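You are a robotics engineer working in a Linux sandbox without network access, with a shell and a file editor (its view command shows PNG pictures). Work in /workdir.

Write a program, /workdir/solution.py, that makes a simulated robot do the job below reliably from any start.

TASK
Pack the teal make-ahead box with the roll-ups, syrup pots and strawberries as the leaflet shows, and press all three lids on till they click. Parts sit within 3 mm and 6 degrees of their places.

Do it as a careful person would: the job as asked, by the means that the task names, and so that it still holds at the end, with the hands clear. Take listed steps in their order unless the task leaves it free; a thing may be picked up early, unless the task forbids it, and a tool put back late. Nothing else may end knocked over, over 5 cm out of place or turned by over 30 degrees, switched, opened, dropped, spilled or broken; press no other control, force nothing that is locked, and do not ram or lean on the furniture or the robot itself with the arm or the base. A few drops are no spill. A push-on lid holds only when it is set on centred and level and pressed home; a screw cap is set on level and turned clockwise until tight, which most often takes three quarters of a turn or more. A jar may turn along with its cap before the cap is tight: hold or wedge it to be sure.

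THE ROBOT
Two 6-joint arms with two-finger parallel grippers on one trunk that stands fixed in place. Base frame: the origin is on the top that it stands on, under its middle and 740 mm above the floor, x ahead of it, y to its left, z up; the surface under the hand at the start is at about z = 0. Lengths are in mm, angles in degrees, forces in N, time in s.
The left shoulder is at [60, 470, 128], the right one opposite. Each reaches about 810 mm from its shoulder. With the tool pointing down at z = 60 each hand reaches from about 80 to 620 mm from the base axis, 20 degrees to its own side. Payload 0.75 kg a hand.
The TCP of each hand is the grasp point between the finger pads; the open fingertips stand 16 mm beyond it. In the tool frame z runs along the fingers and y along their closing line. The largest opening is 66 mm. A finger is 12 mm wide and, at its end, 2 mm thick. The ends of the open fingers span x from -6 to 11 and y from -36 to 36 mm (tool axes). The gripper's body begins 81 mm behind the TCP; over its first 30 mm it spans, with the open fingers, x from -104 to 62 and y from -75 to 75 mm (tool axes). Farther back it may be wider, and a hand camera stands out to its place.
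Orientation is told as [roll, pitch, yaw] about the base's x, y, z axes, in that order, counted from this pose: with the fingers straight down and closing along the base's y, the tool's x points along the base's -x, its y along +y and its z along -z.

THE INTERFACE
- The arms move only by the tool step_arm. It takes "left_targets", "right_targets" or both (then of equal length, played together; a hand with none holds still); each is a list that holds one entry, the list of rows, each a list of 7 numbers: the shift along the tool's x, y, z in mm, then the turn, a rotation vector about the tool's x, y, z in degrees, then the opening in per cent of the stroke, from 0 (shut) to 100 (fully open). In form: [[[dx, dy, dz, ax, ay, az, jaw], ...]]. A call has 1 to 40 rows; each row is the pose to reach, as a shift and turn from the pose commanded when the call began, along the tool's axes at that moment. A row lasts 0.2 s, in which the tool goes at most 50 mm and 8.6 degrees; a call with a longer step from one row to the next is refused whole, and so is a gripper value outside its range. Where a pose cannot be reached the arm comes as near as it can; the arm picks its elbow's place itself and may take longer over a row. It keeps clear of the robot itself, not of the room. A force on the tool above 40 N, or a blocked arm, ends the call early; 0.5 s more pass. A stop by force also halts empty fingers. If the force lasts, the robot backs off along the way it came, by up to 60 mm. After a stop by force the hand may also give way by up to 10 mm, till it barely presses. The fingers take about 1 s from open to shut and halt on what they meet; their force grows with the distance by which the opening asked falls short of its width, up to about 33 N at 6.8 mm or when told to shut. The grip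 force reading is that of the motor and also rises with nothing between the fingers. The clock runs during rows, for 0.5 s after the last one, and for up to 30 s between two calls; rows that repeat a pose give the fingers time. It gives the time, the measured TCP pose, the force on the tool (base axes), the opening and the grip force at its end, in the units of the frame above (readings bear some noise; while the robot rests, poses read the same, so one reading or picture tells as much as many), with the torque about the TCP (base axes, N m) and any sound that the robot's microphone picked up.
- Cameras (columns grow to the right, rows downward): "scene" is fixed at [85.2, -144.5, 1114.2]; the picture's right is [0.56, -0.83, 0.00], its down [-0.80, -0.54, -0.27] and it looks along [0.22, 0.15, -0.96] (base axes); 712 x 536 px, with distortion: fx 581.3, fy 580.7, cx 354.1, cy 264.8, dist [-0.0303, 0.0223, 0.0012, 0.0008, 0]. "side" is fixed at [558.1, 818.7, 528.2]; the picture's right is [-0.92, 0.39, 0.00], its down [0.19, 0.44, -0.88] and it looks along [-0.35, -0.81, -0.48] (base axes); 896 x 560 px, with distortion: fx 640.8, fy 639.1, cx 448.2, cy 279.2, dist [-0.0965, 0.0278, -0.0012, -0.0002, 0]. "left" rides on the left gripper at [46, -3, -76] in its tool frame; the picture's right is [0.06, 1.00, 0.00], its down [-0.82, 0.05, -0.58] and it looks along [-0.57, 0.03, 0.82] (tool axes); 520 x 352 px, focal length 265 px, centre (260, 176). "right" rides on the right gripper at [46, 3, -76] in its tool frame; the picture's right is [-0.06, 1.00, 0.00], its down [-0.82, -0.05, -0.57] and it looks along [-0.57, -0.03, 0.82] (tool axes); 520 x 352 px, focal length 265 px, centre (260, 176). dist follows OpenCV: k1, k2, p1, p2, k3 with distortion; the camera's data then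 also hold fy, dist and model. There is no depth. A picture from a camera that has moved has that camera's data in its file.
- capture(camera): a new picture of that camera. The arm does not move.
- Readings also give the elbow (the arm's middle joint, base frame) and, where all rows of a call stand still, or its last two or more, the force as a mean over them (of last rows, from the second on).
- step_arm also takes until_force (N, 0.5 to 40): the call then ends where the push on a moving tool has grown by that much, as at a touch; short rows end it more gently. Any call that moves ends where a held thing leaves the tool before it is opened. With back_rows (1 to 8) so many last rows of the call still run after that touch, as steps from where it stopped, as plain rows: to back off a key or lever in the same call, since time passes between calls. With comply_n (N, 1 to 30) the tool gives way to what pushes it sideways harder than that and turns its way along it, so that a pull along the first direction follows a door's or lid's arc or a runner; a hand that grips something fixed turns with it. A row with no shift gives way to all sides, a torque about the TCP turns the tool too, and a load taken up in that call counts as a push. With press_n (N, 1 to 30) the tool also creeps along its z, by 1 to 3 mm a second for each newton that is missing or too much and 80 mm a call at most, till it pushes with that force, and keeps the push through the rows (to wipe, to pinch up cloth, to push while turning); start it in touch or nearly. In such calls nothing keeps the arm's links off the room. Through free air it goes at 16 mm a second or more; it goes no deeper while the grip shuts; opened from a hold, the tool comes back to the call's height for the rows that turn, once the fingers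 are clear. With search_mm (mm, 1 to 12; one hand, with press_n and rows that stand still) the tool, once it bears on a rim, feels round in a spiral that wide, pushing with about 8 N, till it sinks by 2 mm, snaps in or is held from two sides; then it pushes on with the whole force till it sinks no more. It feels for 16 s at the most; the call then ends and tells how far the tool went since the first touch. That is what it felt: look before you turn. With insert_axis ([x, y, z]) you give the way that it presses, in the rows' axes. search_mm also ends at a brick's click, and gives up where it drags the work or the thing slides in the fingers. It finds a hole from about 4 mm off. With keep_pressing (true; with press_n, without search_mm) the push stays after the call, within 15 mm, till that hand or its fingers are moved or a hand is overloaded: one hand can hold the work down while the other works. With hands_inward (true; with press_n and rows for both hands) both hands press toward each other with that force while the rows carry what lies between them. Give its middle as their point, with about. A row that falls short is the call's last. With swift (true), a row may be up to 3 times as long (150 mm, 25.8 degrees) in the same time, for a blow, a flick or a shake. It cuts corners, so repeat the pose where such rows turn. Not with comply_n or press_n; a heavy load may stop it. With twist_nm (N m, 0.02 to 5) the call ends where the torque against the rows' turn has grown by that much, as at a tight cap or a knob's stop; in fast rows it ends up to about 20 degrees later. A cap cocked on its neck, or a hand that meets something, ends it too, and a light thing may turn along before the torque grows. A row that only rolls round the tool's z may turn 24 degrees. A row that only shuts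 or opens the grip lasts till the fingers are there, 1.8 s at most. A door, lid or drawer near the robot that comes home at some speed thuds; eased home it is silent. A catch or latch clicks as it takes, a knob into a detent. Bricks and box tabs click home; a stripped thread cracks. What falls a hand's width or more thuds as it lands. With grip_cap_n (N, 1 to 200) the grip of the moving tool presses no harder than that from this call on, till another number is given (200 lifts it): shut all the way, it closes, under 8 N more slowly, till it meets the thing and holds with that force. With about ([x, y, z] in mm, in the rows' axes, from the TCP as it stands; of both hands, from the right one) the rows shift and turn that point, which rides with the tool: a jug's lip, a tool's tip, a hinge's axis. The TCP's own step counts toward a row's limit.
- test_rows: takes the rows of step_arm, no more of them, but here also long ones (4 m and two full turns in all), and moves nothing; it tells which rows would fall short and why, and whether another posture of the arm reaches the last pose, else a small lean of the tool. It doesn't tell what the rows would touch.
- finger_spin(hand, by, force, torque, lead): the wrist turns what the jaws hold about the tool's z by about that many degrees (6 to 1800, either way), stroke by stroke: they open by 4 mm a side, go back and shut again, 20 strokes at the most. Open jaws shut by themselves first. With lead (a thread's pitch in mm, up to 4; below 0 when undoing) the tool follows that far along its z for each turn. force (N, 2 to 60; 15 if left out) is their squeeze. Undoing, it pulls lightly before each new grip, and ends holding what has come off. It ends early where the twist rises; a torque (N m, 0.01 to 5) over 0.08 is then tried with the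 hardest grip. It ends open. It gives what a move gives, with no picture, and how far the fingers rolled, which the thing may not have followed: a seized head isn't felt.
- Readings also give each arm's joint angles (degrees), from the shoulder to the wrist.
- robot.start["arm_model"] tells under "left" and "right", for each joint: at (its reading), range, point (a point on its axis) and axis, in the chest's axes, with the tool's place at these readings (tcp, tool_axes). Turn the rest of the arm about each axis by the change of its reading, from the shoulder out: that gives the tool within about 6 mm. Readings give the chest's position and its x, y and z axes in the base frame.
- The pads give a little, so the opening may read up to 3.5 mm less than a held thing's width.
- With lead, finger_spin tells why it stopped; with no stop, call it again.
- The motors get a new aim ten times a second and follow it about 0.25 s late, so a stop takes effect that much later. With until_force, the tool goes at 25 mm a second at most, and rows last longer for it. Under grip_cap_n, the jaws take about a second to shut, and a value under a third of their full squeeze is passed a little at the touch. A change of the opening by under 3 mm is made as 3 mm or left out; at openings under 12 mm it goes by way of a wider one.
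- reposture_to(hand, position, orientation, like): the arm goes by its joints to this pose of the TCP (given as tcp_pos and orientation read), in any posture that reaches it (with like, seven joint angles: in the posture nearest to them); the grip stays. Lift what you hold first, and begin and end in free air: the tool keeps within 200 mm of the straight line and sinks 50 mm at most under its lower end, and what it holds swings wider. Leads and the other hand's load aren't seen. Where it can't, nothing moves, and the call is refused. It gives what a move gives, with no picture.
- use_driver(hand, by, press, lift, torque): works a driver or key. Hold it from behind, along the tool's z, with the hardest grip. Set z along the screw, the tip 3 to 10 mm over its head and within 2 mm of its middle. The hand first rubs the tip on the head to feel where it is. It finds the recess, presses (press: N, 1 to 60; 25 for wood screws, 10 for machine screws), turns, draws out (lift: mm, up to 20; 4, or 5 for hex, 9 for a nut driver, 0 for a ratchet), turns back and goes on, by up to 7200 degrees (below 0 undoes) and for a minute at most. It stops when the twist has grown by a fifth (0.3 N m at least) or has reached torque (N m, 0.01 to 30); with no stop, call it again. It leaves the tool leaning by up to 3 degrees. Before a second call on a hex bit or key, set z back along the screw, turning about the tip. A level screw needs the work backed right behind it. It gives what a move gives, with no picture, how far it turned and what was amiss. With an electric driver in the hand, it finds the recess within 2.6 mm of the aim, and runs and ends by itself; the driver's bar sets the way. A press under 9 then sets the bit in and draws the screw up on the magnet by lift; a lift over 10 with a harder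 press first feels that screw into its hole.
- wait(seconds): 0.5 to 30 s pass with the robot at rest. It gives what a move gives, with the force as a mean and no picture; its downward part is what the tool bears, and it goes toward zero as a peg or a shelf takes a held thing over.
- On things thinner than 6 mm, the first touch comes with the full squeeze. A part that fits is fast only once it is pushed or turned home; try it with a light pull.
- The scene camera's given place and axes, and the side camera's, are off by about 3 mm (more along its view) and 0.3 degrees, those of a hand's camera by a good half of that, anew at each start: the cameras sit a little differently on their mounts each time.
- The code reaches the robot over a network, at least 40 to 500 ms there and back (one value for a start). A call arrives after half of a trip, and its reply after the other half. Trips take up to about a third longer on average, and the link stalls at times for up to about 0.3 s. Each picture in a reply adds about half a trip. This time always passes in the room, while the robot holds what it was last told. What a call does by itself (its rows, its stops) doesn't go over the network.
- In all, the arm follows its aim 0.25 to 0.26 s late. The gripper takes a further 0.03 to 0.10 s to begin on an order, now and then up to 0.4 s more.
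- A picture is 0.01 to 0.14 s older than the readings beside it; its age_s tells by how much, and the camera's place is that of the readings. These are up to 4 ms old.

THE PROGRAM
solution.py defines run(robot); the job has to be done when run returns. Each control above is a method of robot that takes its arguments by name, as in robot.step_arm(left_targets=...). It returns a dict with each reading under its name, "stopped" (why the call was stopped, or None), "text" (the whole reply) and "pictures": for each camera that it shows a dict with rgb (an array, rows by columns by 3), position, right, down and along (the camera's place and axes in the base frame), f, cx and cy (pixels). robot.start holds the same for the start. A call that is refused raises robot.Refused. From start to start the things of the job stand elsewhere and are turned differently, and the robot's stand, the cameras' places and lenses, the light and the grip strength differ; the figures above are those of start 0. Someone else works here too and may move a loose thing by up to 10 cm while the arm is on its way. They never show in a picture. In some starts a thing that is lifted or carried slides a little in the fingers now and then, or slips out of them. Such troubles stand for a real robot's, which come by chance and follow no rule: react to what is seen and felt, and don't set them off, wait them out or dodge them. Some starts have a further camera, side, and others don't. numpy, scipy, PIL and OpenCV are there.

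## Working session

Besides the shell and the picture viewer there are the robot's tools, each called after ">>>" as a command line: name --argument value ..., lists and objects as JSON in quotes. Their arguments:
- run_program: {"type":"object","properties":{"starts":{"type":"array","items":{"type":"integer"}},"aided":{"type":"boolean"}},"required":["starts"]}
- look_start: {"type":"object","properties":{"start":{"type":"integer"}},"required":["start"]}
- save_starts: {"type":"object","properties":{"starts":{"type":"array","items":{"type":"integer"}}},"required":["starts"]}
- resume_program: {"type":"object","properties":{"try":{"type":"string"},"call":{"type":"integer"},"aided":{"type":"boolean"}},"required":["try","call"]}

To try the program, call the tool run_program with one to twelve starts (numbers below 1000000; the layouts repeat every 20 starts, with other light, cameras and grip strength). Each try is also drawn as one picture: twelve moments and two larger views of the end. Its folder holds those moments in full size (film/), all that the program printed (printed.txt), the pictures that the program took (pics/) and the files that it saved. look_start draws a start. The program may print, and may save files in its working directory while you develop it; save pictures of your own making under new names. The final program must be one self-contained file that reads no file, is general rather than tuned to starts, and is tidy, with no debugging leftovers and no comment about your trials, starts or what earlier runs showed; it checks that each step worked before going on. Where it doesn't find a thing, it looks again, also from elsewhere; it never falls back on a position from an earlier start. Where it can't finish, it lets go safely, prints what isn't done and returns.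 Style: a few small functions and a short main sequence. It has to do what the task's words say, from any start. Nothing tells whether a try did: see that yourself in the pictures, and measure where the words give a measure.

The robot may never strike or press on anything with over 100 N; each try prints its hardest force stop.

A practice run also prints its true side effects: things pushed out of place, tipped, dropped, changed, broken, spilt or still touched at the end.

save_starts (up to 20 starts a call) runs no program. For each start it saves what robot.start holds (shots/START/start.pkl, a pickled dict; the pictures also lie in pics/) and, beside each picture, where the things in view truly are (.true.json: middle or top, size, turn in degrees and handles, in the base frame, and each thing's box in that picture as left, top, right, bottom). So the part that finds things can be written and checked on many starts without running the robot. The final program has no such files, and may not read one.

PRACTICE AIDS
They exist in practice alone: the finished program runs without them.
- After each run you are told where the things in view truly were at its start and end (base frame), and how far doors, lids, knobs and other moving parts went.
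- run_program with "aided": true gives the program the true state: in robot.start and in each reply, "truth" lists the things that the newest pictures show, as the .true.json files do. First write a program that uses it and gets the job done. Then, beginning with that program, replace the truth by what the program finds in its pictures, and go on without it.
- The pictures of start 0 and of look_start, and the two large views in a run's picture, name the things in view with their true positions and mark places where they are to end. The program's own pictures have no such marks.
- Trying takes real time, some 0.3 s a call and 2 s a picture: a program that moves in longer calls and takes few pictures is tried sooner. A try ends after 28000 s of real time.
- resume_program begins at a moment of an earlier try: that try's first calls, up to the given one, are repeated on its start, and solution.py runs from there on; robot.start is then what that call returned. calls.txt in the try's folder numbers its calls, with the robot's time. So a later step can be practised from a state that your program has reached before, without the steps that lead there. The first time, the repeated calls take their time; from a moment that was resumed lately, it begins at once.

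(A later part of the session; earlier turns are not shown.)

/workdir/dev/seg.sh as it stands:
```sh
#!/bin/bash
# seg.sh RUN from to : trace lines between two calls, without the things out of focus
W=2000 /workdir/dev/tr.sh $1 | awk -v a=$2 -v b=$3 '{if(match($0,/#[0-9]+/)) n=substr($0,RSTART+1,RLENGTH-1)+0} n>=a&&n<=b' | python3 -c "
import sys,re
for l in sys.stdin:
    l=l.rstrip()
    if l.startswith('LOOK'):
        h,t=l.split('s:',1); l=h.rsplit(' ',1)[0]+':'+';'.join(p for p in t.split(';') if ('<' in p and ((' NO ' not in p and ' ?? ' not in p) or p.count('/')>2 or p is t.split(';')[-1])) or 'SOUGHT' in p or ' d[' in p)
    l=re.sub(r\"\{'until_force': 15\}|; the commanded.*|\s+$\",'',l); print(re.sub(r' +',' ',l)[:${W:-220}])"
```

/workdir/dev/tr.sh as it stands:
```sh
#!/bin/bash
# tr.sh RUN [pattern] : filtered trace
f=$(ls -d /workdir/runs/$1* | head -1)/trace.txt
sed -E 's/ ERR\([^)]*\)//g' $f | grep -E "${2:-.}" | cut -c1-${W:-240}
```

```bash
cd /workdir && ls runs | tail -22; W=230 dev/seg.sh 032_start60 180 420 | head -330
```

```text
030_start65
030_start66
031_start58
031_start59
031_start60
031_start61
031_start65
031_start66
031_start67
031_start68
031_start69
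031_start70
032_start60
032_start61
032_start69
032_start71
032_start72
032_start73
032_start74
032_start75
032_start76
032_start77
 #180 t=341 l (348.0 220.8 93.5 | 89.9 tilt 17.2) o42.0 F[0.6, -0.5, 0.7] g0.0
 #181 t=344 l (336.6 222.8 56.3 | 89.7 tilt 16.9) o42.0 F[0.6, 0.2, 0.7] g0.1 miss [0.3 0.5 0.4]
LOOK 68 #182 left: roll-up <0.96/0.96/0 0.96/0.96/0>
 #183 t=347 l (328.6 222.4 33.3 | 89.8 tilt 17.0) o42.0 F[1.6, -0.7, 2.0] g0.0 miss [-0.8 0. -0.1]
 #184 t=350 l (327.4 222.0 30.6 | 89.9 tilt 17.1) o20.5 F[1.6, -0.2, 0.8] g9.3 {'grip_cap_n': 4}
 #185 t=352 l (325.5 221.3 55.6 | 89.7 tilt 17.1) o20.5 F[0.1, 0.9, -2.7] g4.8 miss [-1.9 -0.7 -0.1]
LOOK 69 #186 left: roll-up <0.99/0.99/4 0.99/0.99/1> d[ 0.9 0.1 -0.4 0. -1.2 -0.4]
-- insert roll-up left
-- carry roll-up left
 #187 t=356 l (324.1 219.6 121.7 | 90.0 tilt 16.9) o20.5 F[-0.2, 0.0, -2.5] g4.3 miss [-1. -0.5 0.1]
 #188 t=360 l (132.9 52.9 120.9 | 89.9 tilt 17.1) o20.5 F[-1.7, 2.9, -1.1] g5.3 miss [-1.5 -0.9 0.2]
LOOK 70 #189 left: box <1.00/0.99/0 1.00/0.99/0>; rack <0.79/0.88/0 0.80/0.89/0>; roll-up <0.84/0.84/1 0.85/0.85/0>
LOOK 71 #190 right: box <0.98/0.92/2 0.98/0.91/1>; rack <0.86/0.79/0 0.86/0.78/0>; roll-up <0.67/0.68/0 0.71/0.71/0>
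 #191 t=366 l (133.6 53.7 50.8 | 89.8 tilt 16.7) o20.5 F[0.0, -1.1, 2.0] g4.8 miss [-0.8 0.2 -0.5]
 #192 t=367 l (135.0 54.0 40.8 | 89.8 tilt 16.7) o20.5 F[0.5, 0.7, 1.3] g5.2 miss [ 0.5 0.5 -0.6]
LOOK 72 #193 left: box <1.00/0.88/0 1.00/0.93/0>; rack <0.86/0.88/0 0.87/0.88/0>; roll-up <0.91/0.91/1 0.93/0.93/0>
LOOK 73 #194 right: box <0.97/0.89/1 0.97/0.90/0>; rack <0.82/0.74/0 0.82/0.75/0>; roll-up <0.58/0.57/0 0.58/0.57/0>
 #195 t=371 l (134.9 53.8 37.4 | 90.1 tilt 16.9) o20.5 F[-0.2, -0.5, 0.5] g4.6 miss [ 0.4 0.5 -1.8] OFF [0.6 9.6 0.5]
 #196 t=372 l (135.1 52.5 31.0 | 90.3 tilt 17.0) o20.5 F[0.3, -0.7, 0.8] g4.5 miss [ 0.6 -0.8 -0.2]
LOOK 74 #197 left: box <1.00/0.91/0 1.00/0.95/0>; rack <1.00/0.94/1 1.00/0.92/0>; roll-up <0.85/0.85/0 0.82/0.82/0>
LOOK 75 #198 right: box <0.97/0.91/0 0.96/0.90/0>; rack <0.79/0.71/0 0.79/0.71/0>; roll-up <0.55/0.55/0 0.53/0.53/0> OFF [1.6 3.3 0.4]
 #199 t=376 l (134.9 53.3 29.0 | 90.3 tilt 17.0) o20.5 F[0.8, -2.7, -1.5] g5.0 miss [-0. 0.2 -2.1]
 #200 t=377 l (134.5 54.7 30.4 | 90.1 tilt 17.1) o20.5 F[0.8, 0.1, -4.0] g4.7 miss [-0.5 1.6 -0.7]
 #201 t=378 l (135.2 53.5 31.2 | 89.9 tilt 17.0) o20.5 F[0.0, -0.3, -2.9] g4.9 miss [0.2 0.4 0. ]
-- let_go roll-up rack left
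 #202 t=380 l (135.5 53.2 31.6 | 89.9 tilt 17.1) o34.6 F[0.1, -0.7, -1.6] g0.0
 #203 t=383 l (155.1 54.0 97.7 | 90.0 tilt 16.9) o34.6 F[-0.2, 0.4, -1.2] g0.1 miss [ 0.1 -1. 2.3]
-- approach roll-up left
 #204 t=385 l (168.4 89.4 134.5 | 89.7 tilt 16.9) o65.7 F[1.8, -2.9, 0.1] g0.0 miss [ 0.4 -0.2 0.9]
LOOK 76 #205 left: box <0.94/0.86/1 0.94/0.86/0>; rack <0.92/0.83/0 0.91/0.83/0>; roll-up <0.72/0.72/8 0.75/0.74/2> d[-1.4 2.6 0.8 -0. -0.6 0.2]
 #206 t=388 l (151.8 52.2 95.0 | 89.4 tilt 17.1) o65.7 F[-1.2, 3.0, 0.1] g0.0 miss [-0.9 -1.1 -0.3]
LOOK 77 #207 left: box <0.98/0.89/1 0.97/0.91/1>; rack <0.98/0.95/1 0.98/0.95/0>; roll-up <0.70/0.70/5 0.92/0.92/8> d[ 2.7 0.3 0.7 -0. 0. -0.1]
LOOK 78 #208 right: box <0.96/0.91/1 0.96/0.91/0>; rack <0.77/0.72/0 0.76/0.71/0>
CHECK roll-up True offset [1.29 1.43 0.54] tries 1 rel [ 1.1 2.5 1. -0.1 -0.5 -0.1] TRUE in box (-52.0 -66.0 21.0 | 0.0 tilt 0.0) 11
-- fill roll-up
-- approach roll-up left
 #209 t=392 r (334.2 -136.6 210.3 | -70.1 tilt 32.1) o66.0 F[-1.8, -0.6, -1.4] g0.1 miss [-0. 0.9 -1.2]
 #210 t=396 l (347.7 257.3 137.7 | 89.9 tilt 16.9) o65.7 F[1.3, -2.0, 0.1] g0.1 miss [-0. -0. 1.9]
LOOK 79 #211 left: roll-up <0.98/0.98/1 0.98/0.98/0>
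 #212 t=398 l (361.1 221.6 96.8 | 89.9 tilt 17.0) o65.7 F[-1.6, 0.6, 0.0] g0.0 miss [ 1.1 -0.6 1.5]
LOOK 80 #213 left: roll-up <0.98/0.98/0 0.99/0.99/0>
CHECK roll-up False offset [172.87 2.31 0.39] tries 0 rel [ 169.1 -120.2 2.2 -0. 0.1 0.4]
-- grasp roll-up left
 #214 t=401 l (362.1 220.5 96.9 | 90.0 tilt 17.4) o40.6 F[-1.5, 1.5, -0.1] g0.0
 #215 t=404 l (371.5 221.7 56.4 | 89.8 tilt 17.2) o40.6 F[-0.5, 0.0, 0.2] g0.0 miss [-0.5 -0.5 0.5]
LOOK 81 #216 left: roll-up <0.99/0.99/1 0.99/0.99/0>
 #217 t=407 l (378.3 222.6 34.3 | 89.7 tilt 17.2) o40.6 F[-0.1, -0.8, 1.2] g0.0 miss [-0.7 0.4 1. ]
 #218 t=410 l (379.0 224.4 32.3 | 90.0 tilt 17.0) o20.3 F[0.7, -0.3, 1.9] g1.5 {'grip_cap_n': 4}
 #219 t=412 l (379.9 225.7 57.7 | 90.3 tilt 17.4) o21.1 F[0.4, -0.2, -2.3] g3.8 miss [0.9 1.3 0.3]
LOOK 82 #220 left: roll-up <0.87/0.87/3 0.92/0.92/0>
-- insert roll-up left
-- carry roll-up left
 #221 t=416 l (380.0 225.9 123.3 | 90.5 tilt 17.3) o21.1 F[0.6, 0.0, -2.6] g3.8 miss [ 1.1 1.3 -0.4]
 #222 t=420 l (257.3 55.0 122.2 | 89.3 tilt 17.0) o21.1 F[-0.5, 2.4, -0.6] g3.8 miss [-0.5 -0.7 -0.7]
LOOK 83 #223 left: box <0.88/0.88/0 0.90/0.90/0>; rack <0.75/0.84/0 0.76/0.85/0>; roll-up <0.72/0.72/1 0.76/0.76/0>
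LOOK 84 #224 right: box <0.95/0.86/0 0.95/0.86/0>; rack <0.86/0.73/0 0.85/0.73/0>; roll-up <0.56/0.56/1 0.57/0.58/1>
 #225 t=426 l (257.5 55.0 54.9 | 89.3 tilt 17.2) o21.1 F[-0.1, -0.6, 1.0] g3.6 miss [-0.2 -0.2 1.2]
 #226 t=427 l (258.5 55.2 44.5 | 89.2 tilt 17.1) o21.1 F[-0.5, -0.4, 1.2] g4.2 miss [0.9 0. 0.8]
LOOK 85 #227 left: box <0.94/0.89/0 1.00/0.94/0>; rack <0.85/0.89/0 0.84/0.89/0>; roll-up <0.61/0.61/0 0.63/0.63/0>
LOOK 86 #228 right: box <0.96/0.87/0 0.95/0.87/0>; rack <0.94/0.68/0 0.75/0.64/0>; roll-up <0.65/0.64/0 0.69/0.69/0>
 #229 t=431 l (258.6 57.0 39.5 | 89.2 tilt 17.2) o21.1 F[-0.4, 0.8, 0.1] g3.8 miss [ 1.1 2. -2.3] OFF [2.1 9.1 0.5]
 #230 t=432 l (257.3 55.6 32.5 | 89.3 tilt 17.1) o21.1 F[0.1, 0.6, 0.1] g3.9 miss [-0.3 0.5 -1.3]
LOOK 87 #231 left: box <0.99/0.91/0 1.00/0.90/0>; rack <1.00/0.89/0 1.00/0.89/0>; roll-up <0.57/0.57/0 0.57/0.57/0>
LOOK 88 #232 right: box <0.94/0.85/0 0.94/0.85/0>; rack <0.93/0.66/0 0.86/0.67/0>; roll-up <0.59/0.59/1 0.74/0.74/0> OFF [0.8 2.3 0.4]
 #233 t=436 l (257.2 56.1 32.3 | 89.6 tilt 17.2) o21.1 F[0.0, 0.0, -1.4] g3.6 miss [-0.1 1.2 -1.5]
 #234 t=437 l (257.3 55.2 32.5 | 89.1 tilt 17.1) o21.1 F[1.8, -2.3, -1.4] g3.9 miss [-0. 0.3 -1.4]
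-- let_go roll-up rack left
 #235 t=439 l (256.9 54.4 33.9 | 89.1 tilt 17.0) o35.0 F[0.2, -2.6, -0.8] g0.1
 #236 t=442 l (238.8 54.2 97.0 | 89.3 tilt 17.0) o35.0 F[0.1, 1.0, -1.8] g0.1 miss [ 0.7 -1.1 1.7]
-- approach roll-up left
 #237 t=444 l (226.4 87.8 134.4 | 89.6 tilt 17.0) o66.0 F[0.9, -3.1, -0.7] g0.0 miss [ 0.6 -1. 0.8]
LOOK 89 #238 left: box <0.85/0.81/1 0.86/0.81/0>; rack <0.91/0.83/1 0.91/0.83/0>; roll-up d[-1.5 -0.4 0.2 0.1 -0.4 -0.3]; roll-up <0.57/0.57/2 0.54/0.54/1> d[ 0.5 1.2 -0.3 0. 0.2 0.4]
 #239 t=447 l (236.4 51.9 96.4 | 90.0 tilt 17.2) o66.0 F[-0.7, 3.4, -1.3] g0.1 miss [ 0. -1.8 1.1]
LOOK 90 #240 left: box <0.92/0.85/1 0.92/0.85/0>; rack <0.98/0.93/0 0.98/0.94/0>; roll-up ?? <0.40/0.40/0 0.54/0.54/1>
LOOK 91 #241 right: box <0.96/0.86/0 0.97/0.87/0>; rack <0.88/0.71/0 0.89/0.71/0>; roll-up <0.80/0.80/0 0.87/0.87/0>
CHECK roll-up True offset [0.43 0.06 0.21] tries 1 rel [-0.2 1.3 -0.1 -0. 0.2 0.1] TRUE in box (-53.0 62.0 21.0 | 0.0 tilt 0.0) 12
-- fill roll-up
-- approach roll-up left
 #242 t=452 r (243.1 -138.0 212.5 | -70.1 tilt 31.9) o66.0 F[1.8, 2.1, 1.2] g0.0 miss [-0.8 -0.9 1. ]
 #243 t=455 l (415.1 259.3 137.0 | 90.2 tilt 10.9) o66.0 F[1.1, -1.3, -0.2] g0.1 miss [-1. 2.3 0.5]
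LOOK 92 #244 left: roll-up <0.99/0.99/0 0.99/0.99/0>
 #245 t=457 l (425.1 220.9 96.6 | 89.9 tilt 11.2) o66.0 F[-3.1, 2.5, -0.6] g0.1 miss [ 1.1 -1.2 0.9]
LOOK 93 #246 left: roll-up <1.00/1.00/0 1.00/1.00/0>
CHECK roll-up False offset [186.83 2.49 0.35] tries 0 rel [ 168.8 -267.2 2.5 0. 0. 0.3]
-- grasp roll-up left
 #247 t=461 l (426.6 219.4 96.2 | 89.9 tilt 11.5) o41.0 F[0.7, 0.7, 0.5] g0.0
 #248 t=464 l (432.6 220.4 57.0 | 90.1 tilt 11.1) o41.0 F[0.0, 0.5, 0.9] g0.1 miss [ 0.9 -1.7 0.5]
LOOK 94 #249 left: roll-up <1.00/1.00/1 1.00/1.00/0>
 #250 t=466 l (436.0 222.0 34.6 | 90.1 tilt 11.0) o41.0 F[0.2, -0.2, 1.4] g0.1 miss [-0. -0.1 0.7]
 #251 t=469 l (435.9 223.8 32.6 | 90.0 tilt 11.0) o19.0 F[0.4, -0.1, 1.9] g9.1 {'grip_cap_n': 4}
 #252 t=472 l (436.2 223.7 57.3 | 90.3 tilt 10.8) o19.6 F[0.1, 0.3, -1.8] g4.7 miss [ 0.2 -0.1 -0.4]
LOOK 95 #253 left: roll-up <0.86/0.86/1 0.97/0.97/2>
-- insert roll-up left
-- carry roll-up left
 #254 t=475 l (434.7 221.3 122.3 | 90.1 tilt 10.5) o19.6 F[0.0, -0.7, -3.1] g4.4 miss [-0.8 -0.9 0. ]
 #255 t=480 l (167.2 59.4 126.4 | 89.8 tilt 10.8) o19.6 F[-0.6, 2.6, -2.0] g4.9 miss [-1.3 3.3 4.2]
LOOK 96 #256 left: box <0.99/0.99/1 0.99/0.99/1>; rack <0.96/0.90/0 0.98/0.92/0>; roll-up <0.84/0.84/1 0.97/0.97/2>
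LOOK 97 #257 right: box <0.97/0.90/1 0.98/0.91/1>; rack <0.84/0.74/0 0.84/0.74/0>; roll-up ?? <0.45/0.45/1 0.46/0.47/1 0.48/0.49/1>
 #258 t=487 l (169.4 54.0 49.6 | 89.7 tilt 11.1) o19.6 F[-0.4, -2.1, 1.1] g4.4 miss [ 0.7 -2. -3. ]
 #259 t=488 l (168.5 54.4 42.7 | 89.5 tilt 11.0) o19.6 F[0.3, -0.5, 0.8] g4.9 miss [-0.1 -1.6 0.1]
LOOK 98 #260 left: box <0.59/0.58/0 1.00/0.72/0>; rack <0.95/0.87/0 0.93/0.87/0>; roll-up <0.76/0.76/0 0.91/0.91/1> d[ 4.8 0.1 0.6 0. -0.3 0.1]
LOOK 99 #261 right: box <0.97/0.91/1 0.98/0.91/0>; rack <0.79/0.71/0 0.82/0.72/0>; roll-up <0.81/0.81/1 0.84/0.83/0> d[-1.1 -0.3 -1.2 0. -0.3 0.1]
 #262 t=492 l (168.4 54.0 39.1 | 89.4 tilt 10.9) o19.6 F[-1.1, 1.4, 1.2] g4.2 miss [-0.2 1.9 -1.8] OFF [2. 9.7 0.5]
 #263 t=494 l (169.3 52.0 31.4 | 89.3 tilt 10.9) o19.5 F[-1.4, 1.8, 1.4] g4.9 miss [ 0.7 -0. -1.5]
LOOK 100 #264 left: box <0.70/0.72/0 0.82/0.81/0>; rack <0.89/0.82/0 0.89/0.82/0>; roll-up <0.84/0.84/1 0.84/0.84/0>
LOOK 101 #265 right: box <0.96/0.89/1 0.97/0.89/0>; rack <0.86/0.74/0 0.83/0.72/0>; roll-up ?? <0.42/0.42/1 0.60/0.60/0 0.60/0.60/0> OFF [0.4 2.4 0.4]
-- let_go roll-up rack left
 #266 t=498 l (169.6 51.7 31.0 | 89.4 tilt 10.9) o29.6 F[0.1, -0.4, 0.9] g0.1
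 #267 t=501 l (157.7 50.8 95.4 | 89.6 tilt 10.8) o29.6 F[0.9, -0.2, -1.7] g0.0 miss [ 0.6 -1.3 -0.3]
-- approach roll-up left
 #268 t=503 l (151.2 87.9 133.4 | 89.8 tilt 11.0) o65.7 F[0.2, -3.7, -0.1] g0.1 miss [ 1.8 -2.3 -0.6]
LOOK 102 #269 left: box <0.87/0.84/1 0.88/0.84/1>; rack <0.84/0.81/1 0.85/0.81/0>; roll-up <0.64/0.65/9 0.65/0.65/1> d[-2.4 2.1 -0. 0. 0.5 -0.2]
 #270 t=506 l (154.1 51.5 96.9 | 89.4 tilt 10.8) o65.7 F[-0.5, 1.9, -0.7] g0.1 miss [-0.9 -1.1 1.2]
LOOK 103 #271 left: box <0.94/0.87/1 0.94/0.88/0>; rack <0.89/0.88/2 0.92/0.89/0>; roll-up <0.69/0.69/7 0.86/0.86/7> d[-3.2 0.2 -0.6 -0.2 0.1 -0. ]
LOOK 104 #272 right: box <0.99/0.90/0 0.98/0.90/0>; rack <0.72/0.67/0 0.74/0.68/0>
CHECK roll-up False offset [ 5.26 -0.08 0.66] tries 1 rel [-5.2 1.2 -0.6 -0.1 0.6 -0.3] TRUE in box (-51.0 -27.0 21.0 | 0.0 tilt 0.0) 14
-- shift roll-up left
-- grasp roll-up left
 #273 t=512 l (155.5 48.7 97.6 | 89.2 tilt 11.2) o28.6 F[0.2, 2.1, -0.2] g0.0
 #274 t=516 l (163.3 48.5 54.3 | 89.3 tilt 11.1) o28.6 F[0.4, -1.0, 1.4] g0.1 miss [ 0. -1.1 0.4]
LOOK 105 #275 left: roll-up <0.83/0.83/6 0.83/0.83/7>
 #276 t=518 l (167.1 48.8 33.5 | 89.3 tilt 11.0) o28.6 F[0.6, -1.5, 0.4] g0.0 miss [-0.4 -0.3 0.5]
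 #277 t=521 l (168.0 49.4 32.7 | 89.3 tilt 11.0) o19.0 F[-0.9, 0.2, 1.5] g7.3 {'grip_cap_n': 4}
 #278 t=523 l (167.9 56.0 37.2 | 89.7 tilt 11.0) o19.2 F[0.4, -4.7, -0.3] g4.5 miss [-0.6 0.9 -0.2]
LOOK 106 #279 left: box <0.61/0.60/0 0.71/0.71/0>; rack <0.92/0.85/1 0.94/0.87/0>; roll-up <0.75/0.75/5 0.93/0.93/4> d[ 6.9 0.4 3.2 -0. -1.1 0.6]
LOOK 107 #280 right: box <0.99/0.91/0 0.99/0.91/0>; rack <0.80/0.71/0 0.80/0.72/0>; roll-up <0.80/0.80/1 0.86/0.86/0>
 #281 t=527 l (168.5 51.7 32.7 | 88.9 tilt 11.1) o19.2 F[-1.1, 2.2, 2.0] g4.3 miss [-0.1 2.1 -1.2]
 #282 t=528 l (169.1 49.0 33.2 | 88.8 tilt 10.9) o19.2 F[-0.9, 4.3, -0.1] g4.4 miss [ 0.5 -0.6 -0.7]
-- let_go roll-up rack left
 #283 t=530 l (169.2 48.5 33.3 | 88.8 tilt 11.0) o29.2 F[-0.7, 1.4, 0.7] g0.0
 #284 t=533 l (155.9 48.4 95.4 | 88.9 tilt 11.4) o29.2 F[-0.9, -0.6, -1.9] g0.0 miss [-1.3 -1.2 -0.4]
-- approach roll-up left
 #285 t=535 l (149.4 88.8 133.4 | 89.4 tilt 11.2) o66.0 F[0.0, -3.3, -0.8] g0.1 miss [-0.1 -0.9 -0.6]
LOOK 108 #286 left: box <0.87/0.84/2 0.87/0.83/1>; rack <0.84/0.81/1 0.85/0.82/0>; roll-up <0.53/0.54/8 0.58/0.59/1> d[-1.4 2.7 -0.2 0. 0.4 0.2]
 #287 t=538 l (152.8 51.2 94.9 | 89.6 tilt 11.0) o66.0 F[-0.8, 2.7, 0.4] g0.0 miss [-0.9 -0.5 -0.8]
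LOOK 109 #288 left: box <0.94/0.87/1 0.94/0.88/0>; rack <0.91/0.90/0 0.91/0.90/0>; roll-up <0.55/0.55/5 0.71/0.71/9>
LOOK 110 #289 right: box <0.98/0.90/0 0.97/0.90/0>; rack <0.81/0.72/0 0.80/0.71/0>
CHECK roll-up False offset [3.4 0.07 0.5 ] tries 2 rel [-3.3 2.1 -0.3 -0.2 0.5 0.2] TRUE in box (-50.0 -28.0 21.0 | 0.0 tilt 0.0) 27
-- shift roll-up left
-- grasp roll-up left
 #290 t=544 l (153.7 49.2 95.4 | 89.8 tilt 11.1) o30.0 F[-0.3, 1.5, 0.1] g0.1
 #291 t=547 l (163.1 51.4 53.7 | 90.3 tilt 11.0) o30.0 F[-0.5, 0.0, 0.5] g0.0 miss [ 0.7 0. -0.4]
LOOK 111 #292 left: roll-up <0.68/0.68/11 0.81/0.81/11> d[-3.8 -0.4 -0.6 -0.2 0.1 -0.4]
 #293 t=550 l (166.3 48.2 34.6 | 89.7 tilt 11.0) o30.0 F[0.1, -1.3, 0.6] g0.0 miss [-0.3 0.7 1.2]
 #294 t=552 l (167.1 48.4 33.5 | 89.4 tilt 11.0) o17.9 F[-0.4, -0.2, 1.4] g4.3 {'grip_cap_n': 4}
 #295 t=555 l (167.2 57.2 39.6 | 89.5 tilt 11.0) o18.9 F[1.2, -5.2, -1.5] g4.8 miss [-1.3 -0.3 1.8]
LOOK 112 #296 left: box <0.66/0.67/0 0.73/0.75/0>; rack <0.91/0.83/7 0.88/0.85/0> d[ 2.6 0.4 -0. -0. -0. -0.2]; roll-up <0.75/0.75/3 0.91/0.91/3> d[ 6. -0. 1.6 -0. -1.5 0.5]
LOOK 113 #297 right: box <0.97/0.89/1 0.97/0.89/0>; rack <0.74/0.66/0 0.74/0.67/0>; roll-up <0.83/0.83/0 0.86/0.85/0>
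 #298 t=559 l (167.6 52.7 36.5 | 89.0 tilt 11.0) o18.9 F[0.0, -0.6, 0.7] g5.2 miss [-0.4 -0.4 1.1]
-- let_go roll-up rack left
 #299 t=560 l (167.5 52.9 35.6 | 88.9 tilt 11.0) o29.8 F[1.0, -0.9, 1.4] g0.1
 #300 t=563 l (155.7 53.9 95.9 | 89.1 tilt 11.1) o29.8 F[0.6, 0.1, -2.2] g0.0 miss [-0.1 0.2 0.1]
-- approach roll-up left
 #301 t=565 l (148.8 94.3 133.4 | 89.1 tilt 10.9) o65.8 F[1.8, -2.5, -0.8] g0.0 miss [ 0.7 0.9 -0.6]
LOOK 114 #302 left: box <0.89/0.84/1 0.90/0.84/1>; rack <0.72/0.76/3 0.69/0.74/0> d[ 1.3 0.5 -0. 0. 0. -0.3]; roll-up ?? <0.48/0.49/9 0.57/0.58/1>
 #303 t=568 l (155.0 57.2 96.2 | 89.2 tilt 10.8) o65.8 F[-0.6, 2.3, 0.0] g0.1 miss [-0.1 -2.1 0.5]
LOOK 115 #304 left: box <0.93/0.88/1 0.93/0.88/1>; rack <0.88/0.89/0 0.86/0.89/0>; roll-up <0.59/0.59/9 0.59/0.59/1> d[-1.7 3. 0. 0. 0.2 -0.2]
LOOK 116 #305 right: box <0.98/0.89/0 0.98/0.89/0>; rack <0.81/0.71/0 0.78/0.70/0>
CHECK roll-up True offset [ 1.17 -0.16 0.21] tries 3 rel [ 0.5 3.5 -0.2 0. 0.1 -0.2] TRUE in box (-55.0 -29.0 20.0 | 0.0 tilt 0.0) 42
CHECK rack False offset [2.27 0.2 0.38] tries 1 rel [ -2.4 -1.4 0.1 0.1 0. 179.6] TRUE in box (-56.0 -1.0 4.0 | 180.0 tilt 0.0) 0
-- fill rack
-- approach rack left
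 #306 t=572 r (269.5 -136.4 210.3 | -70.0 tilt 32.0) o66.0 F[-2.1, -2.1, -1.0] g0.0 miss [-0.9 -0.1 -1.3]
 #307 t=574 l (195.5 93.5 146.8 | 89.4 tilt 0.1) o65.8 F[0.9, -1.5, -0.9] g0.1 miss [-0.5 1. 1.4]
LOOK 117 #308 left: box <0.90/0.84/3 0.90/0.84/2>; rack <0.89/0.85/1 0.90/0.86/0>
 #309 t=577 l (197.1 58.4 96.3 | 89.1 tilt 0.0) o65.8 F[-0.9, 3.7, 0.1] g0.1 miss [1.5 0.8 0.3]
LOOK 118 #310 left: box <0.93/0.84/2 0.93/0.87/1>; rack <0.95/0.91/0 0.95/0.92/0>
LOOK 119 #311 right: box <0.97/0.88/1 0.98/0.88/0>
CHECK rack False offset [2.29 0.22 0.41] tries 1 rel [ -2.5 -1.3 0.2 0. 0. 179.6] TRUE in box (-56.0 -1.0 4.0 | 180.0 tilt 0.0) 0
-- shift rack left
-- grasp rack left
 #312 t=584 l (196.5 56.1 97.1 | 89.1 tilt 0.4) o19.8 F[-0.6, 1.6, -0.9] g0.1
 #313 t=586 l (194.0 58.0 65.1 | 89.4 tilt 0.2) o19.8 F[-0.3, 0.8, 0.4] g0.1 miss [-1.6 0.2 -0.4]
LOOK 120 #314 left: rack <0.94/0.89/0 0.94/0.88/0>
 #315 t=590 l (195.2 57.9 43.9 | 89.4 tilt 0.1) o19.8 F[-0.3, -0.6, 0.6] g0.1 miss [-0.3 0.1 0.9]
 #316 t=591 l (195.6 58.2 42.8 | 89.4 tilt 0.2) o3.1 F[-0.1, 0.2, 4.5] g32.9 {'grip_cap_n': 200}
 #317 t=593 l (197.4 56.6 45.4 | 89.6 tilt 0.6) o3.1 F[-0.1, 3.4, -2.3] g33.4 miss [ 0.5 1. -0.8]
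LOOK 121 #318 left: rack <1.00/0.88/2 1.00/0.90/0>
LOOK 122 #319 right: box <0.92/0.86/0 0.93/0.86/0>; rack <0.78/0.71/0 0.79/0.72/0>
-- let_go rack box left
 #320 t=597 l (197.8 55.9 45.4 | 89.8 tilt 0.4) o19.1 F[-0.6, 2.2, 0.0] g0.0
 #321 t=599 l (198.8 55.6 97.2 | 90.2 tilt 0.2) o19.1 F[0.8, -0.8, -1.3] g0.2 miss [1.1 0.1 1.2]
-- approach rack left
 #322 t=601 l (197.3 91.6 145.1 | 89.8 tilt 0.0) o65.7 F[1.2, -3.0, 0.1] g0.1 miss [-0.5 0. -0.2]
LOOK 123 #323 left: box <0.91/0.84/2 0.91/0.84/2>; rack <0.92/0.87/1 0.92/0.87/1>
 #324 t=604 l (197.0 56.2 96.6 | 90.1 tilt 0.1) o65.7 F[-1.8, 2.7, -0.6] g0.0 miss [0.2 0.1 0.6]
LOOK 124 #325 left: box <0.95/0.87/2 0.95/0.89/1>; rack <0.92/0.89/0 0.93/0.90/0>
LOOK 125 #326 right: box <0.97/0.87/1 0.97/0.88/0>
CHECK rack True offset [0.38 0.38 0.18] tries 2 rel [ -0.5 -0.1 0.2 0.1 -0.2 -179.8] TRUE in box (-55.0 0.0 4.0 | 180.0 tilt 0.0) 0
-- fill roll-up
-- approach roll-up left
 #327 t=614 l (473.3 191.5 137.7 | -89.7 tilt 11.2) o65.7 F[-3.7, 2.0, -1.2] g0.0 miss [ 0.9 -1.2 1. ]
LOOK 126 #328 left: roll-up <0.98/0.97/6 0.99/0.98/0>
 #329 t=617 l (481.1 226.9 96.1 | -89.6 tilt 10.8) o65.7 F[4.0, -1.7, -0.1] g0.1 miss [ 1.1 -1. 0.4]
LOOK 127 #330 left: roll-up <0.98/0.98/1 0.99/0.99/0>
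CHECK roll-up False offset [185.96 2.73 0.35] tries 0 rel [ 167.3 -270.8 2.7 0. -0. 0.3]
-- grasp roll-up left
 #331 t=619 l (480.7 227.0 96.3 | -89.9 tilt 11.0) o41.6 F[3.5, -2.5, 0.3] g0.0
 #332 t=622 l (487.9 226.3 56.8 | -89.8 tilt 11.0) o41.6 F[0.9, 0.6, 1.4] g0.0 miss [ 0.4 -1.7 0. ]
LOOK 128 #333 left: roll-up <0.98/0.98/2 0.99/0.99/0>
 #334 t=625 l (491.7 228.3 34.5 | -89.7 tilt 10.9) o41.6 F[-0.2, -0.5, 1.6] g0.1 miss [-0.2 0.3 0.5]
 #335 t=628 l (492.5 229.9 33.3 | -90.0 tilt 11.2) o21.6 F[0.4, -0.2, 3.4] g3.6 {'grip_cap_n': 4}
 #336 t=630 l (492.0 230.8 57.4 | -90.2 tilt 11.2) o21.6 F[-0.1, -0.5, -3.1] g3.1 miss [-0.5 0.9 -0.9]
LOOK 129 #337 left: roll-up <0.95/0.95/3 0.98/0.98/2>
-- insert roll-up left
-- carry roll-up left
 #338 t=634 l (490.9 233.0 122.5 | -90.3 tilt 11.0) o21.6 F[-0.5, 0.4, -3.4] g3.7 miss [ 0. 0.8 -0.5]
 #339 t=641 l (222.7 55.9 121.9 | 89.9 tilt 11.2) o21.6 F[-2.5, 3.4, -0.6] g3.4 miss [-2.1 2.4 -0.9]
LOOK 130 #340 left: box <0.98/0.96/0 0.98/0.96/0>; rack <1.00/0.92/0 1.00/0.93/0>; roll-up <0.96/0.96/1 0.97/0.97/1>
LOOK 131 #341 right: box <0.98/0.88/0 0.97/0.88/0>; rack <0.70/0.66/0 0.75/0.69/0>; roll-up <0.80/0.80/0 0.81/0.81/0>
 #342 t=647 l (225.0 53.4 53.0 | 89.9 tilt 10.8) o21.6 F[0.6, -0.8, 1.2] g4.0 miss [ 0.1 -0.1 -0.2]
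 #343 t=648 l (224.7 53.9 43.6 | 89.9 tilt 10.8) o21.6 F[-0.1, -1.4, 1.3] g3.7 miss [-0.2 0.4 0.3]
LOOK 132 #344 left: box <0.74/0.78/0 0.80/0.82/0>; rack <0.98/0.92/1 0.97/0.91/0>; roll-up <0.91/0.91/1 0.91/0.91/1>
LOOK 133 #345 right: box <0.96/0.87/0 0.95/0.88/0>; rack <0.45/0.60/0 0.49/0.61/0>; roll-up <0.78/0.76/0 0.81/0.79/0>
 #346 t=652 l (224.3 53.7 40.2 | 90.3 tilt 11.3) o21.6 F[-0.3, -0.4, 1.2] g3.6 miss [-0.6 0.4 -0.9] OFF [ 0.4 10.2 0.2]
 #347 t=654 l (225.0 53.0 32.3 | 90.3 tilt 11.3) o21.6 F[0.1, 0.0, 0.3] g3.4 miss [ 0.1 -0.3 -0.8]
LOOK 134 #348 left: box <0.84/0.86/0 0.88/0.90/0>; rack <0.99/0.91/0 0.99/0.91/0>; roll-up <0.77/0.77/0 0.77/0.77/0>
LOOK 135 #349 right: box <0.99/0.89/0 0.99/0.90/0>; rack <0.61/0.67/0 0.65/0.65/0>; roll-up <0.85/0.85/0 0.80/0.80/0> OFF [1.3 2.3 0.2]
 #350 t=657 l (225.7 53.8 31.4 | 90.4 tilt 11.4) o21.6 F[1.1, -3.1, -1.7] g3.8 miss [ 0.9 0.5 -1.6]
 #351 t=659 l (225.4 53.8 31.7 | 90.4 tilt 11.3) o21.6 F[1.7, -1.6, -1.1] g3.8 miss [ 0.6 0.5 -1.3]
 #352 t=660 l (224.3 55.0 32.5 | 90.3 tilt 11.5) o21.6 F[-0.8, -0.5, -2.0] g3.9 miss [-0.6 1.7 -0.4]
-- let_go roll-up rack left
 #353 t=662 l (224.3 54.4 33.9 | 90.0 tilt 11.1) o29.6 F[0.9, -2.0, -0.7] g0.1
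 #354 t=664 l (236.2 54.6 97.4 | 89.9 tilt 10.8) o29.6 F[0.4, -1.5, -2.7] g0.2 miss [-0.2 -0.6 1.6]
-- approach roll-up left
 #355 t=666 l (245.1 90.9 136.4 | 89.6 tilt 10.8) o65.7 F[2.7, -4.4, 0.2] g0.1 miss [ 0.7 -0.9 2.3]
LOOK 136 #356 left: box <0.96/0.86/3 0.96/0.86/2>; rack <0.87/0.84/0 0.88/0.84/0>; roll-up <0.86/0.85/3 0.85/0.83/0> d[ 1.8 0.3 0.3 0. -0. 0.4]
 #357 t=669 l (236.5 53.6 96.8 | 89.9 tilt 11.1) o65.7 F[-1.3, 3.8, -0.1] g0.2 miss [-0.5 -1.5 1.1]
LOOK 137 #358 left: box <0.98/0.87/2 0.97/0.90/1>; rack <0.96/0.91/1 0.95/0.91/0>; roll-up <0.81/0.81/0 0.81/0.81/0>
LOOK 138 #359 right: box <0.98/0.89/0 0.97/0.89/0>; rack <0.58/0.60/0 0.55/0.58/0>
CHECK roll-up True offset [0.29 0.58 0.22] tries 1 rel [ -0.3 0.2 0.6 0. -0. -179.8] TRUE in box (-54.0 26.0 21.0 | 180.0 tilt 0.0) 13
-- fill syrup pot
-- approach syrup pot left
 #360 t=675 r (316.5 -274.2 212.1 | -70.0 tilt 32.0) o66.0 F[2.8, 1.1, 0.0] g0.1 miss [ 0.5 -0.9 0.5]
 #361 t=679 l (257.2 386.7 130.6 | 104.8 tilt 12.1) o65.7 F[1.9, -0.9, 0.1] g0.0 miss [ 0.8 -0.6 -1.2]
LOOK 139 #362 left: syrup pot <0.92/0.87/1 0.92/0.88/0>
 #363 t=681 l (268.1 346.8 96.1 | 105.0 tilt 12.1) o65.7 F[0.0, -0.5, 1.7] g0.1 miss [ 0.5 1.4 -0.2]
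LOOK 140 #364 left: syrup pot <0.99/0.91/0 0.99/0.91/0>
CHECK syrup pot False offset [415.25 0.5 0.11] tries 0 rel [-414.4 26.3 0.5 -0.1 -0.1 90.2]
-- grasp syrup pot left
 #365 t=684 l (267.5 346.5 94.5 | 105.0 tilt 11.7) o58.6 F[-0.4, -0.2, 0.3] g0.1
 #366 t=686 l (269.1 337.4 59.0 | 105.0 tilt 11.8) o58.6 F[0.6, 0.6, 1.7] g0.0 miss [-0.6 -0.4 -0.1]
LOOK 141 #367 left: syrup pot <0.99/0.92/0 0.98/0.93/0>
 #368 t=689 l (270.3 334.2 43.0 | 104.7 tilt 11.9) o58.6 F[1.4, -0.7, 0.8] g0.2 miss [-0.2 -0.4 -0.8]
 #369 t=692 l (270.0 333.1 43.2 | 104.9 tilt 12.3) o41.3 F[1.6, -1.2, 2.7] g8.3 {'grip_cap_n': 8}
 #370 t=694 l (269.4 332.8 68.0 | 105.0 tilt 12.3) o41.2 F[0.0, 0.1, -1.9] g7.9 miss [-0.6 -0.2 -0.2]
LOOK 142 #371 left: syrup pot <0.92/0.87/5 0.94/0.87/0> d[-0.2 0.6 -1.5 0. 0. 0. ]
-- insert syrup pot left
-- carry syrup pot left
 #372 t=698 l (267.2 331.6 139.7 | 105.2 tilt 12.4) o41.1 F[0.1, -0.4, -1.8] g7.7 miss [-1.8 0.1 -0.1]
 #373 t=705 l (243.2 -82.3 141.3 | 104.8 tilt 12.2) o41.1 F[-2.1, 5.4, -1.8] g7.4 miss [-0.3 -0.6 1.7]
LOOK 143 #374 left: box <1.00/0.93/1 1.00/0.94/0>; syrup pot <0.96/0.90/0 0.97/0.90/0>
LOOK 144 #375 right: box <0.96/0.88/1 0.96/0.88/0>; syrup pot <0.59/0.61/1 0.62/0.62/0>
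 #376 t=711 l (241.7 -81.5 62.6 | 104.8 tilt 12.0) o41.1 F[0.0, 3.4, -0.5] g7.9 miss [-1.7 0.2 -2.3]
 #377 t=712 l (244.3 -82.4 56.6 | 104.7 tilt 12.2) o41.1 F[0.0, -0.5, 1.4] g8.1 miss [ 0.9 -0.7 1.7]
LOOK 145 #378 left: box <0.95/0.79/4 0.94/0.85/2>; syrup pot <0.99/0.92/0 0.99/0.92/0>
LOOK 146 #379 right: box <0.94/0.87/0 0.94/0.87/0>; syrup pot <0.51/0.62/0 0.51/0.59/0>
 #380 t=716 l (245.1 -81.5 52.0 | 104.6 tilt 12.2) o41.1 F[1.9, -2.6, -0.5] g7.2 miss [ 1.7 0.1 -0.9] OFF [1.9 7.8 0.3]
 #381 t=718 l (244.0 -81.8 47.0 | 104.6 tilt 12.4) o41.1 F[0.1, -0.3, 1.3] g7.7 miss [ 0.5 -0.2 1.6]
LOOK 147 #382 left: box <0.92/0.83/2 0.91/0.83/2>; syrup pot <1.00/0.90/0 0.99/0.90/0>
LOOK 148 #383 right: box <0.95/0.86/1 0.95/0.86/0>; syrup pot <1.00/0.84/0 1.00/0.84/0> OFF [1.6 3.4 0.4]
 #384 t=722 l (243.4 -81.8 44.3 | 104.5 tilt 12.4) o41.1 F[-0.5, 0.0, 3.1] g7.6 miss [-0.1 -0.5 1. ] OFF [0.7 0.2 0.4]
-- let_go syrup pot box left
 #385 t=723 l (242.2 -81.3 41.2 | 104.7 tilt 12.2) o54.1 F[-0.1, -2.3, 0.8] g0.0
 #386 t=726 l (238.0 -69.0 96.1 | 104.6 tilt 12.2) o54.1 F[0.0, -0.1, -1.4] g0.0 miss [-1.4 0.7 -0.1]
-- approach syrup pot right
 #387 t=731 l (316.2 115.0 213.4 | 69.8 tilt 31.9) o66.0 F[3.1, -2.2, -0.6] g0.1 miss [0.2 0.4 1.2]
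 #388 t=734 r (240.8 -110.7 139.5 | -90.0 tilt 0.3) o66.0 F[-1.2, -2.8, -1.0] g0.0 miss [-0.3 -0.4 1.1]
LOOK 149 #389 right: box <0.96/0.90/1 0.96/0.90/0>; syrup pot <0.97/0.93/1 0.97/0.94/0>
 #390 t=737 r (240.7 -76.0 96.6 | -90.5 tilt 0.2) o66.0 F[-0.7, -3.0, 0.9] g0.0 miss [-1. 0.2 0.6]
LOOK 150 #391 right: box <0.95/0.89/1 0.96/0.89/0>; syrup pot <0.97/0.95/0 0.97/0.95/0>
LOOK 151 #392 left: box <0.94/0.82/1 0.95/0.83/0>
CHECK syrup pot True offset [1.08 0.49 0.47] tries 1 rel [ 0.8 -0.7 0.3 0.3 0.4 89.9] TRUE in box (84.0 46.0 4.5 | 2.0 tilt 0.0) 0
-- fill syrup pot
-- approach syrup pot left
 #393 t=744 r (223.4 -271.7 211.3 | -69.6 tilt 32.0) o66.0 F[1.6, 1.1, 1.3] g0.1 miss [ 1.5 0.8 -0.3]
 #394 t=748 l (223.5 438.2 130.7 | 150.2 tilt 12.3) o66.0 F[2.0, 0.6, 1.0] g0.0 miss [-0.7 0.8 -0.9]
LOOK 152 #395 left: syrup pot <0.88/0.86/1 0.94/0.89/0>
 #396 t=751 l (262.0 414.6 95.8 | 150.0 tilt 11.9) o66.0 F[-2.5, 1.1, -0.2] g0.1 miss [ 0.3 -1.2 -0.5]
LOOK 153 #397 left: syrup pot <0.98/0.92/0 0.98/0.92/0>
CHECK syrup pot False offset [503.63 0.21 0.09] tries 0 rel [-489.3 119.4 0.2 -0. -0.1 90.3]
-- grasp syrup pot left
 #398 t=753 l (263.1 414.1 96.2 | 150.0 tilt 12.2) o57.1 F[0.7, 0.5, -0.5] g0.1
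 #399 t=756 l (267.2 412.2 58.5 | 149.7 tilt 12.1) o57.1 F[0.5, -0.3, 1.9] g0.0 miss [-1.5 0.4 -0.3]
LOOK 154 #400 left: syrup pot <0.94/0.89/1 0.94/0.89/0>
 #401 t=759 l (270.6 411.0 42.8 | 149.8 tilt 11.8) o57.1 F[0.5, 0.5, 1.4] g0.1 miss [-1. 0.9 -0.7]
 #402 t=761 l (270.4 410.3 41.6 | 149.7 tilt 11.7) o41.3 F[1.7, -0.8, 3.1] g7.6 {'grip_cap_n': 8}
 #403 t=763 l (269.0 410.4 66.5 | 150.0 tilt 11.5) o41.3 F[-0.6, -0.7, -1.3] g7.7 miss [-1.5 0.1 -0.1]
LOOK 155 #404 left: syrup pot <0.89/0.86/1 0.89/0.86/0>
-- insert syrup pot left
-- carry syrup pot left
 #405 t=767 l (267.9 410.8 137.0 | 149.9 tilt 11.2) o41.2 F[-1.0, -0.5, -2.7] g6.3 miss [-1.3 0.7 -0.8]
 #406 t=775 l (148.2 -79.2 136.3 | 89.9 tilt 11.0) o41.2 F[-0.1, 4.8, -1.6] g6.5 miss [-0.2 -1.1 -1.3]
LOOK 156 #407 left: box <0.94/0.88/0 0.94/0.89/0>; syrup pot <0.45/0.52/11 0.86/0.81/0> d[-0.3 0.2 -3. 0.3 0.4 -0.1]
LOOK 157 #408 right: box <0.97/0.90/1 0.97/0.90/0>; syrup pot <0.58/0.59/0 0.60/0.60/0>
 #409 t=781 l (148.3 -77.8 66.3 | 89.6 tilt 11.8) o41.2 F[0.3, -0.8, 0.3] g6.0 miss [-0.3 0.4 0.7]
 #410 t=782 l (148.7 -78.1 56.4 | 89.8 tilt 11.8) o41.2 F[-0.4, -1.2, 1.1] g6.5 miss [0.2 0.1 0.7]
LOOK 158 #411 left: box <1.00/0.92/2 1.00/0.92/1>; syrup pot <0.98/0.91/0 0.98/0.91/0>
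LOOK 159 #412 right: box <0.95/0.90/1 0.95/0.90/0>; syrup pot <0.93/0.81/0 0.94/0.82/0>
 #413 t=786 l (148.4 -76.8 50.9 | 89.8 tilt 11.2) o41.2 F[-0.8, 0.6, 0.5] g6.4 miss [-0.1 1.4 -2.7] OFF [1.6 6.1 0.3]
 #414 t=788 l (148.7 -78.5 45.5 | 89.7 tilt 11.3) o41.2 F[-1.0, -0.2, -0.2] g6.5 miss [ 0.1 -0.4 -0.7]
LOOK 160 #415 left: box <1.00/0.93/1 1.00/0.93/0>; syrup pot <0.97/0.90/0 0.97/0.91/0>
LOOK 161 #416 right: box <0.94/0.89/1 0.93/0.89/0>; syrup pot <0.88/0.85/0 0.87/0.84/0> OFF [1.6 1.1 0.3]
 #417 t=791 l (149.1 -78.4 44.8 | 89.8 tilt 11.6) o41.2 F[0.6, -5.7, -0.4] g6.8 miss [ 0.4 -0.4 0.8] OFF [ 0.6 -0.2 0. ]
-- let_go syrup pot box left
 #418 t=793 l (149.2 -78.2 44.8 | 89.7 tilt 11.5) o54.2 F[-0.4, -0.3, 0.6] g0.1
 #419 t=796 l (149.7 -67.5 94.5 | 89.6 tilt 11.1) o54.2 F[0.4, -1.0, -1.8] g0.0 miss [ 0.4 0.2 -1.8]
-- approach syrup pot right
 #420 t=801 l (221.8 114.9 212.9 | 69.8 tilt 32.0) o66.0 F[1.9, -2.4, 0.9] g0.0 miss [-0.2 -0.2 0.7]
```

```bash
cd /workdir && cat dev/lv.py | head -60; python3 dev/lv.py 032_start60 77,98,103,106 2 1.8
```

```text
"""lv.py RUN n,n,n cols scale [raw] [crop=x,y,w,h]  : overlays of logged looks (turned upright)"""
import sys, pickle, glob
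import numpy as np, cv2
np.set_printoptions(precision=2, suppress=True, linewidth=220)
for f in sorted(glob.glob('/workdir/dev/src/*.py')): exec(compile(open(f).read(), f, 'exec'))
KIND = {k.name: k for k in list(globals().values()) if isinstance(k, Kind)}
def loadlog(run): return pickle.load(open(glob.glob(f'/workdir/runs/{run}*/log.pkl')[0], 'rb'))
def looks(run): return {l['n']: l for l in loadlog(run) if l['kind'] == 'look'}
def picture(l): return {**l['pic'], 'rgb': cv2.imdecode(l['png'], 1)[:, :, ::-1].copy()}
def tile(ims, cols, out='/workdir/w/s.png'):
    ims = list(ims); h = max(i.shape[0] for i in ims); w = max(i.shape[1] for i in ims)
    ims = [np.pad(i, ((0, h - i.shape[0]), (0, w - i.shape[1]), (0, 0))) for i in ims]
    while len(ims) % cols: ims.append(np.zeros_like(ims[0]))
    cv2.imwrite(out, np.vstack([np.hstack(ims[i:i + cols]) for i in range(0, len(ims), cols)]))
def coversof(l):
    back = inv(l['cam']); c = [(KIND[n].shape, back @ T, .7) for n, T, *_ in l['things']]
    return c + [(Shape(both_fingers(FINGER, a[1]) + HAND, 3), back @ a[0], 1.) for a in l['arms'].values()]
def overlay(l, scale=1.5, raw=False, gamma=.8, crop=None):
    v = View(picture(l)); src = picture(l)['rgb'] if l['name'] != 'scene' else v.image
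    im = cv2.resize((255 * np.clip(src / 255, 0, 1) ** gamma).astype(np.uint8)[:, :, ::-1], None, fx=scale, fy=scale, interpolation=cv2.INTER_CUBIC)
    if not raw:
        cov = coversof(l); oks = [t[3] for t in l['things']] + ['f', 'f']
        for k, (sh, T, _) in enumerate(cov):
            o = Outline(v, sh, T, cov[:k] + cov[k + 1:]); col = {True: (0, 255, 0), False: (0, 0, 255), None: (255, 128, 0), 'f': (255, 0, 255)}[oks[k] if oks[k] in (None, 'f') else bool(oks[k])]
            for p in o.pixels: cv2.circle(im, tuple(np.round(((p + .5) * scale - .5) * 4).astype(int)), 3, col, -1, shift=2)
    if l['name'] != 'scene': im = im[::-1, ::-1].copy()
    if crop: x, y, w, h = (int(c * scale) for c in crop); im = im[y:y + h, x:x + w].copy()
    cv2.putText(im, f"{l['n']} {l['name']}", (5, 20), 0, .7, (0, 255, 255), 2)
    return im
if __name__ == '__main__':
    L = looks(sys.argv[1]); ns = [n for part in sys.argv[2].split(',') for n in range(int(part.split('-')[0]), int(part.split('-')[-1]) + 1)]
    crop = [list(map(int, a[5:].split(','))) for a in sys.argv if a.startswith('crop=')]; g = [float(a[2:]) for a in sys.argv if a.startswith('g=')]
    tile([overlay(L[n], float(sys.argv[4]), 'raw' in sys.argv, g[0] if g else .8, crop[0] if crop else None) for n in ns if n in L], int(sys.argv[3]))
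```

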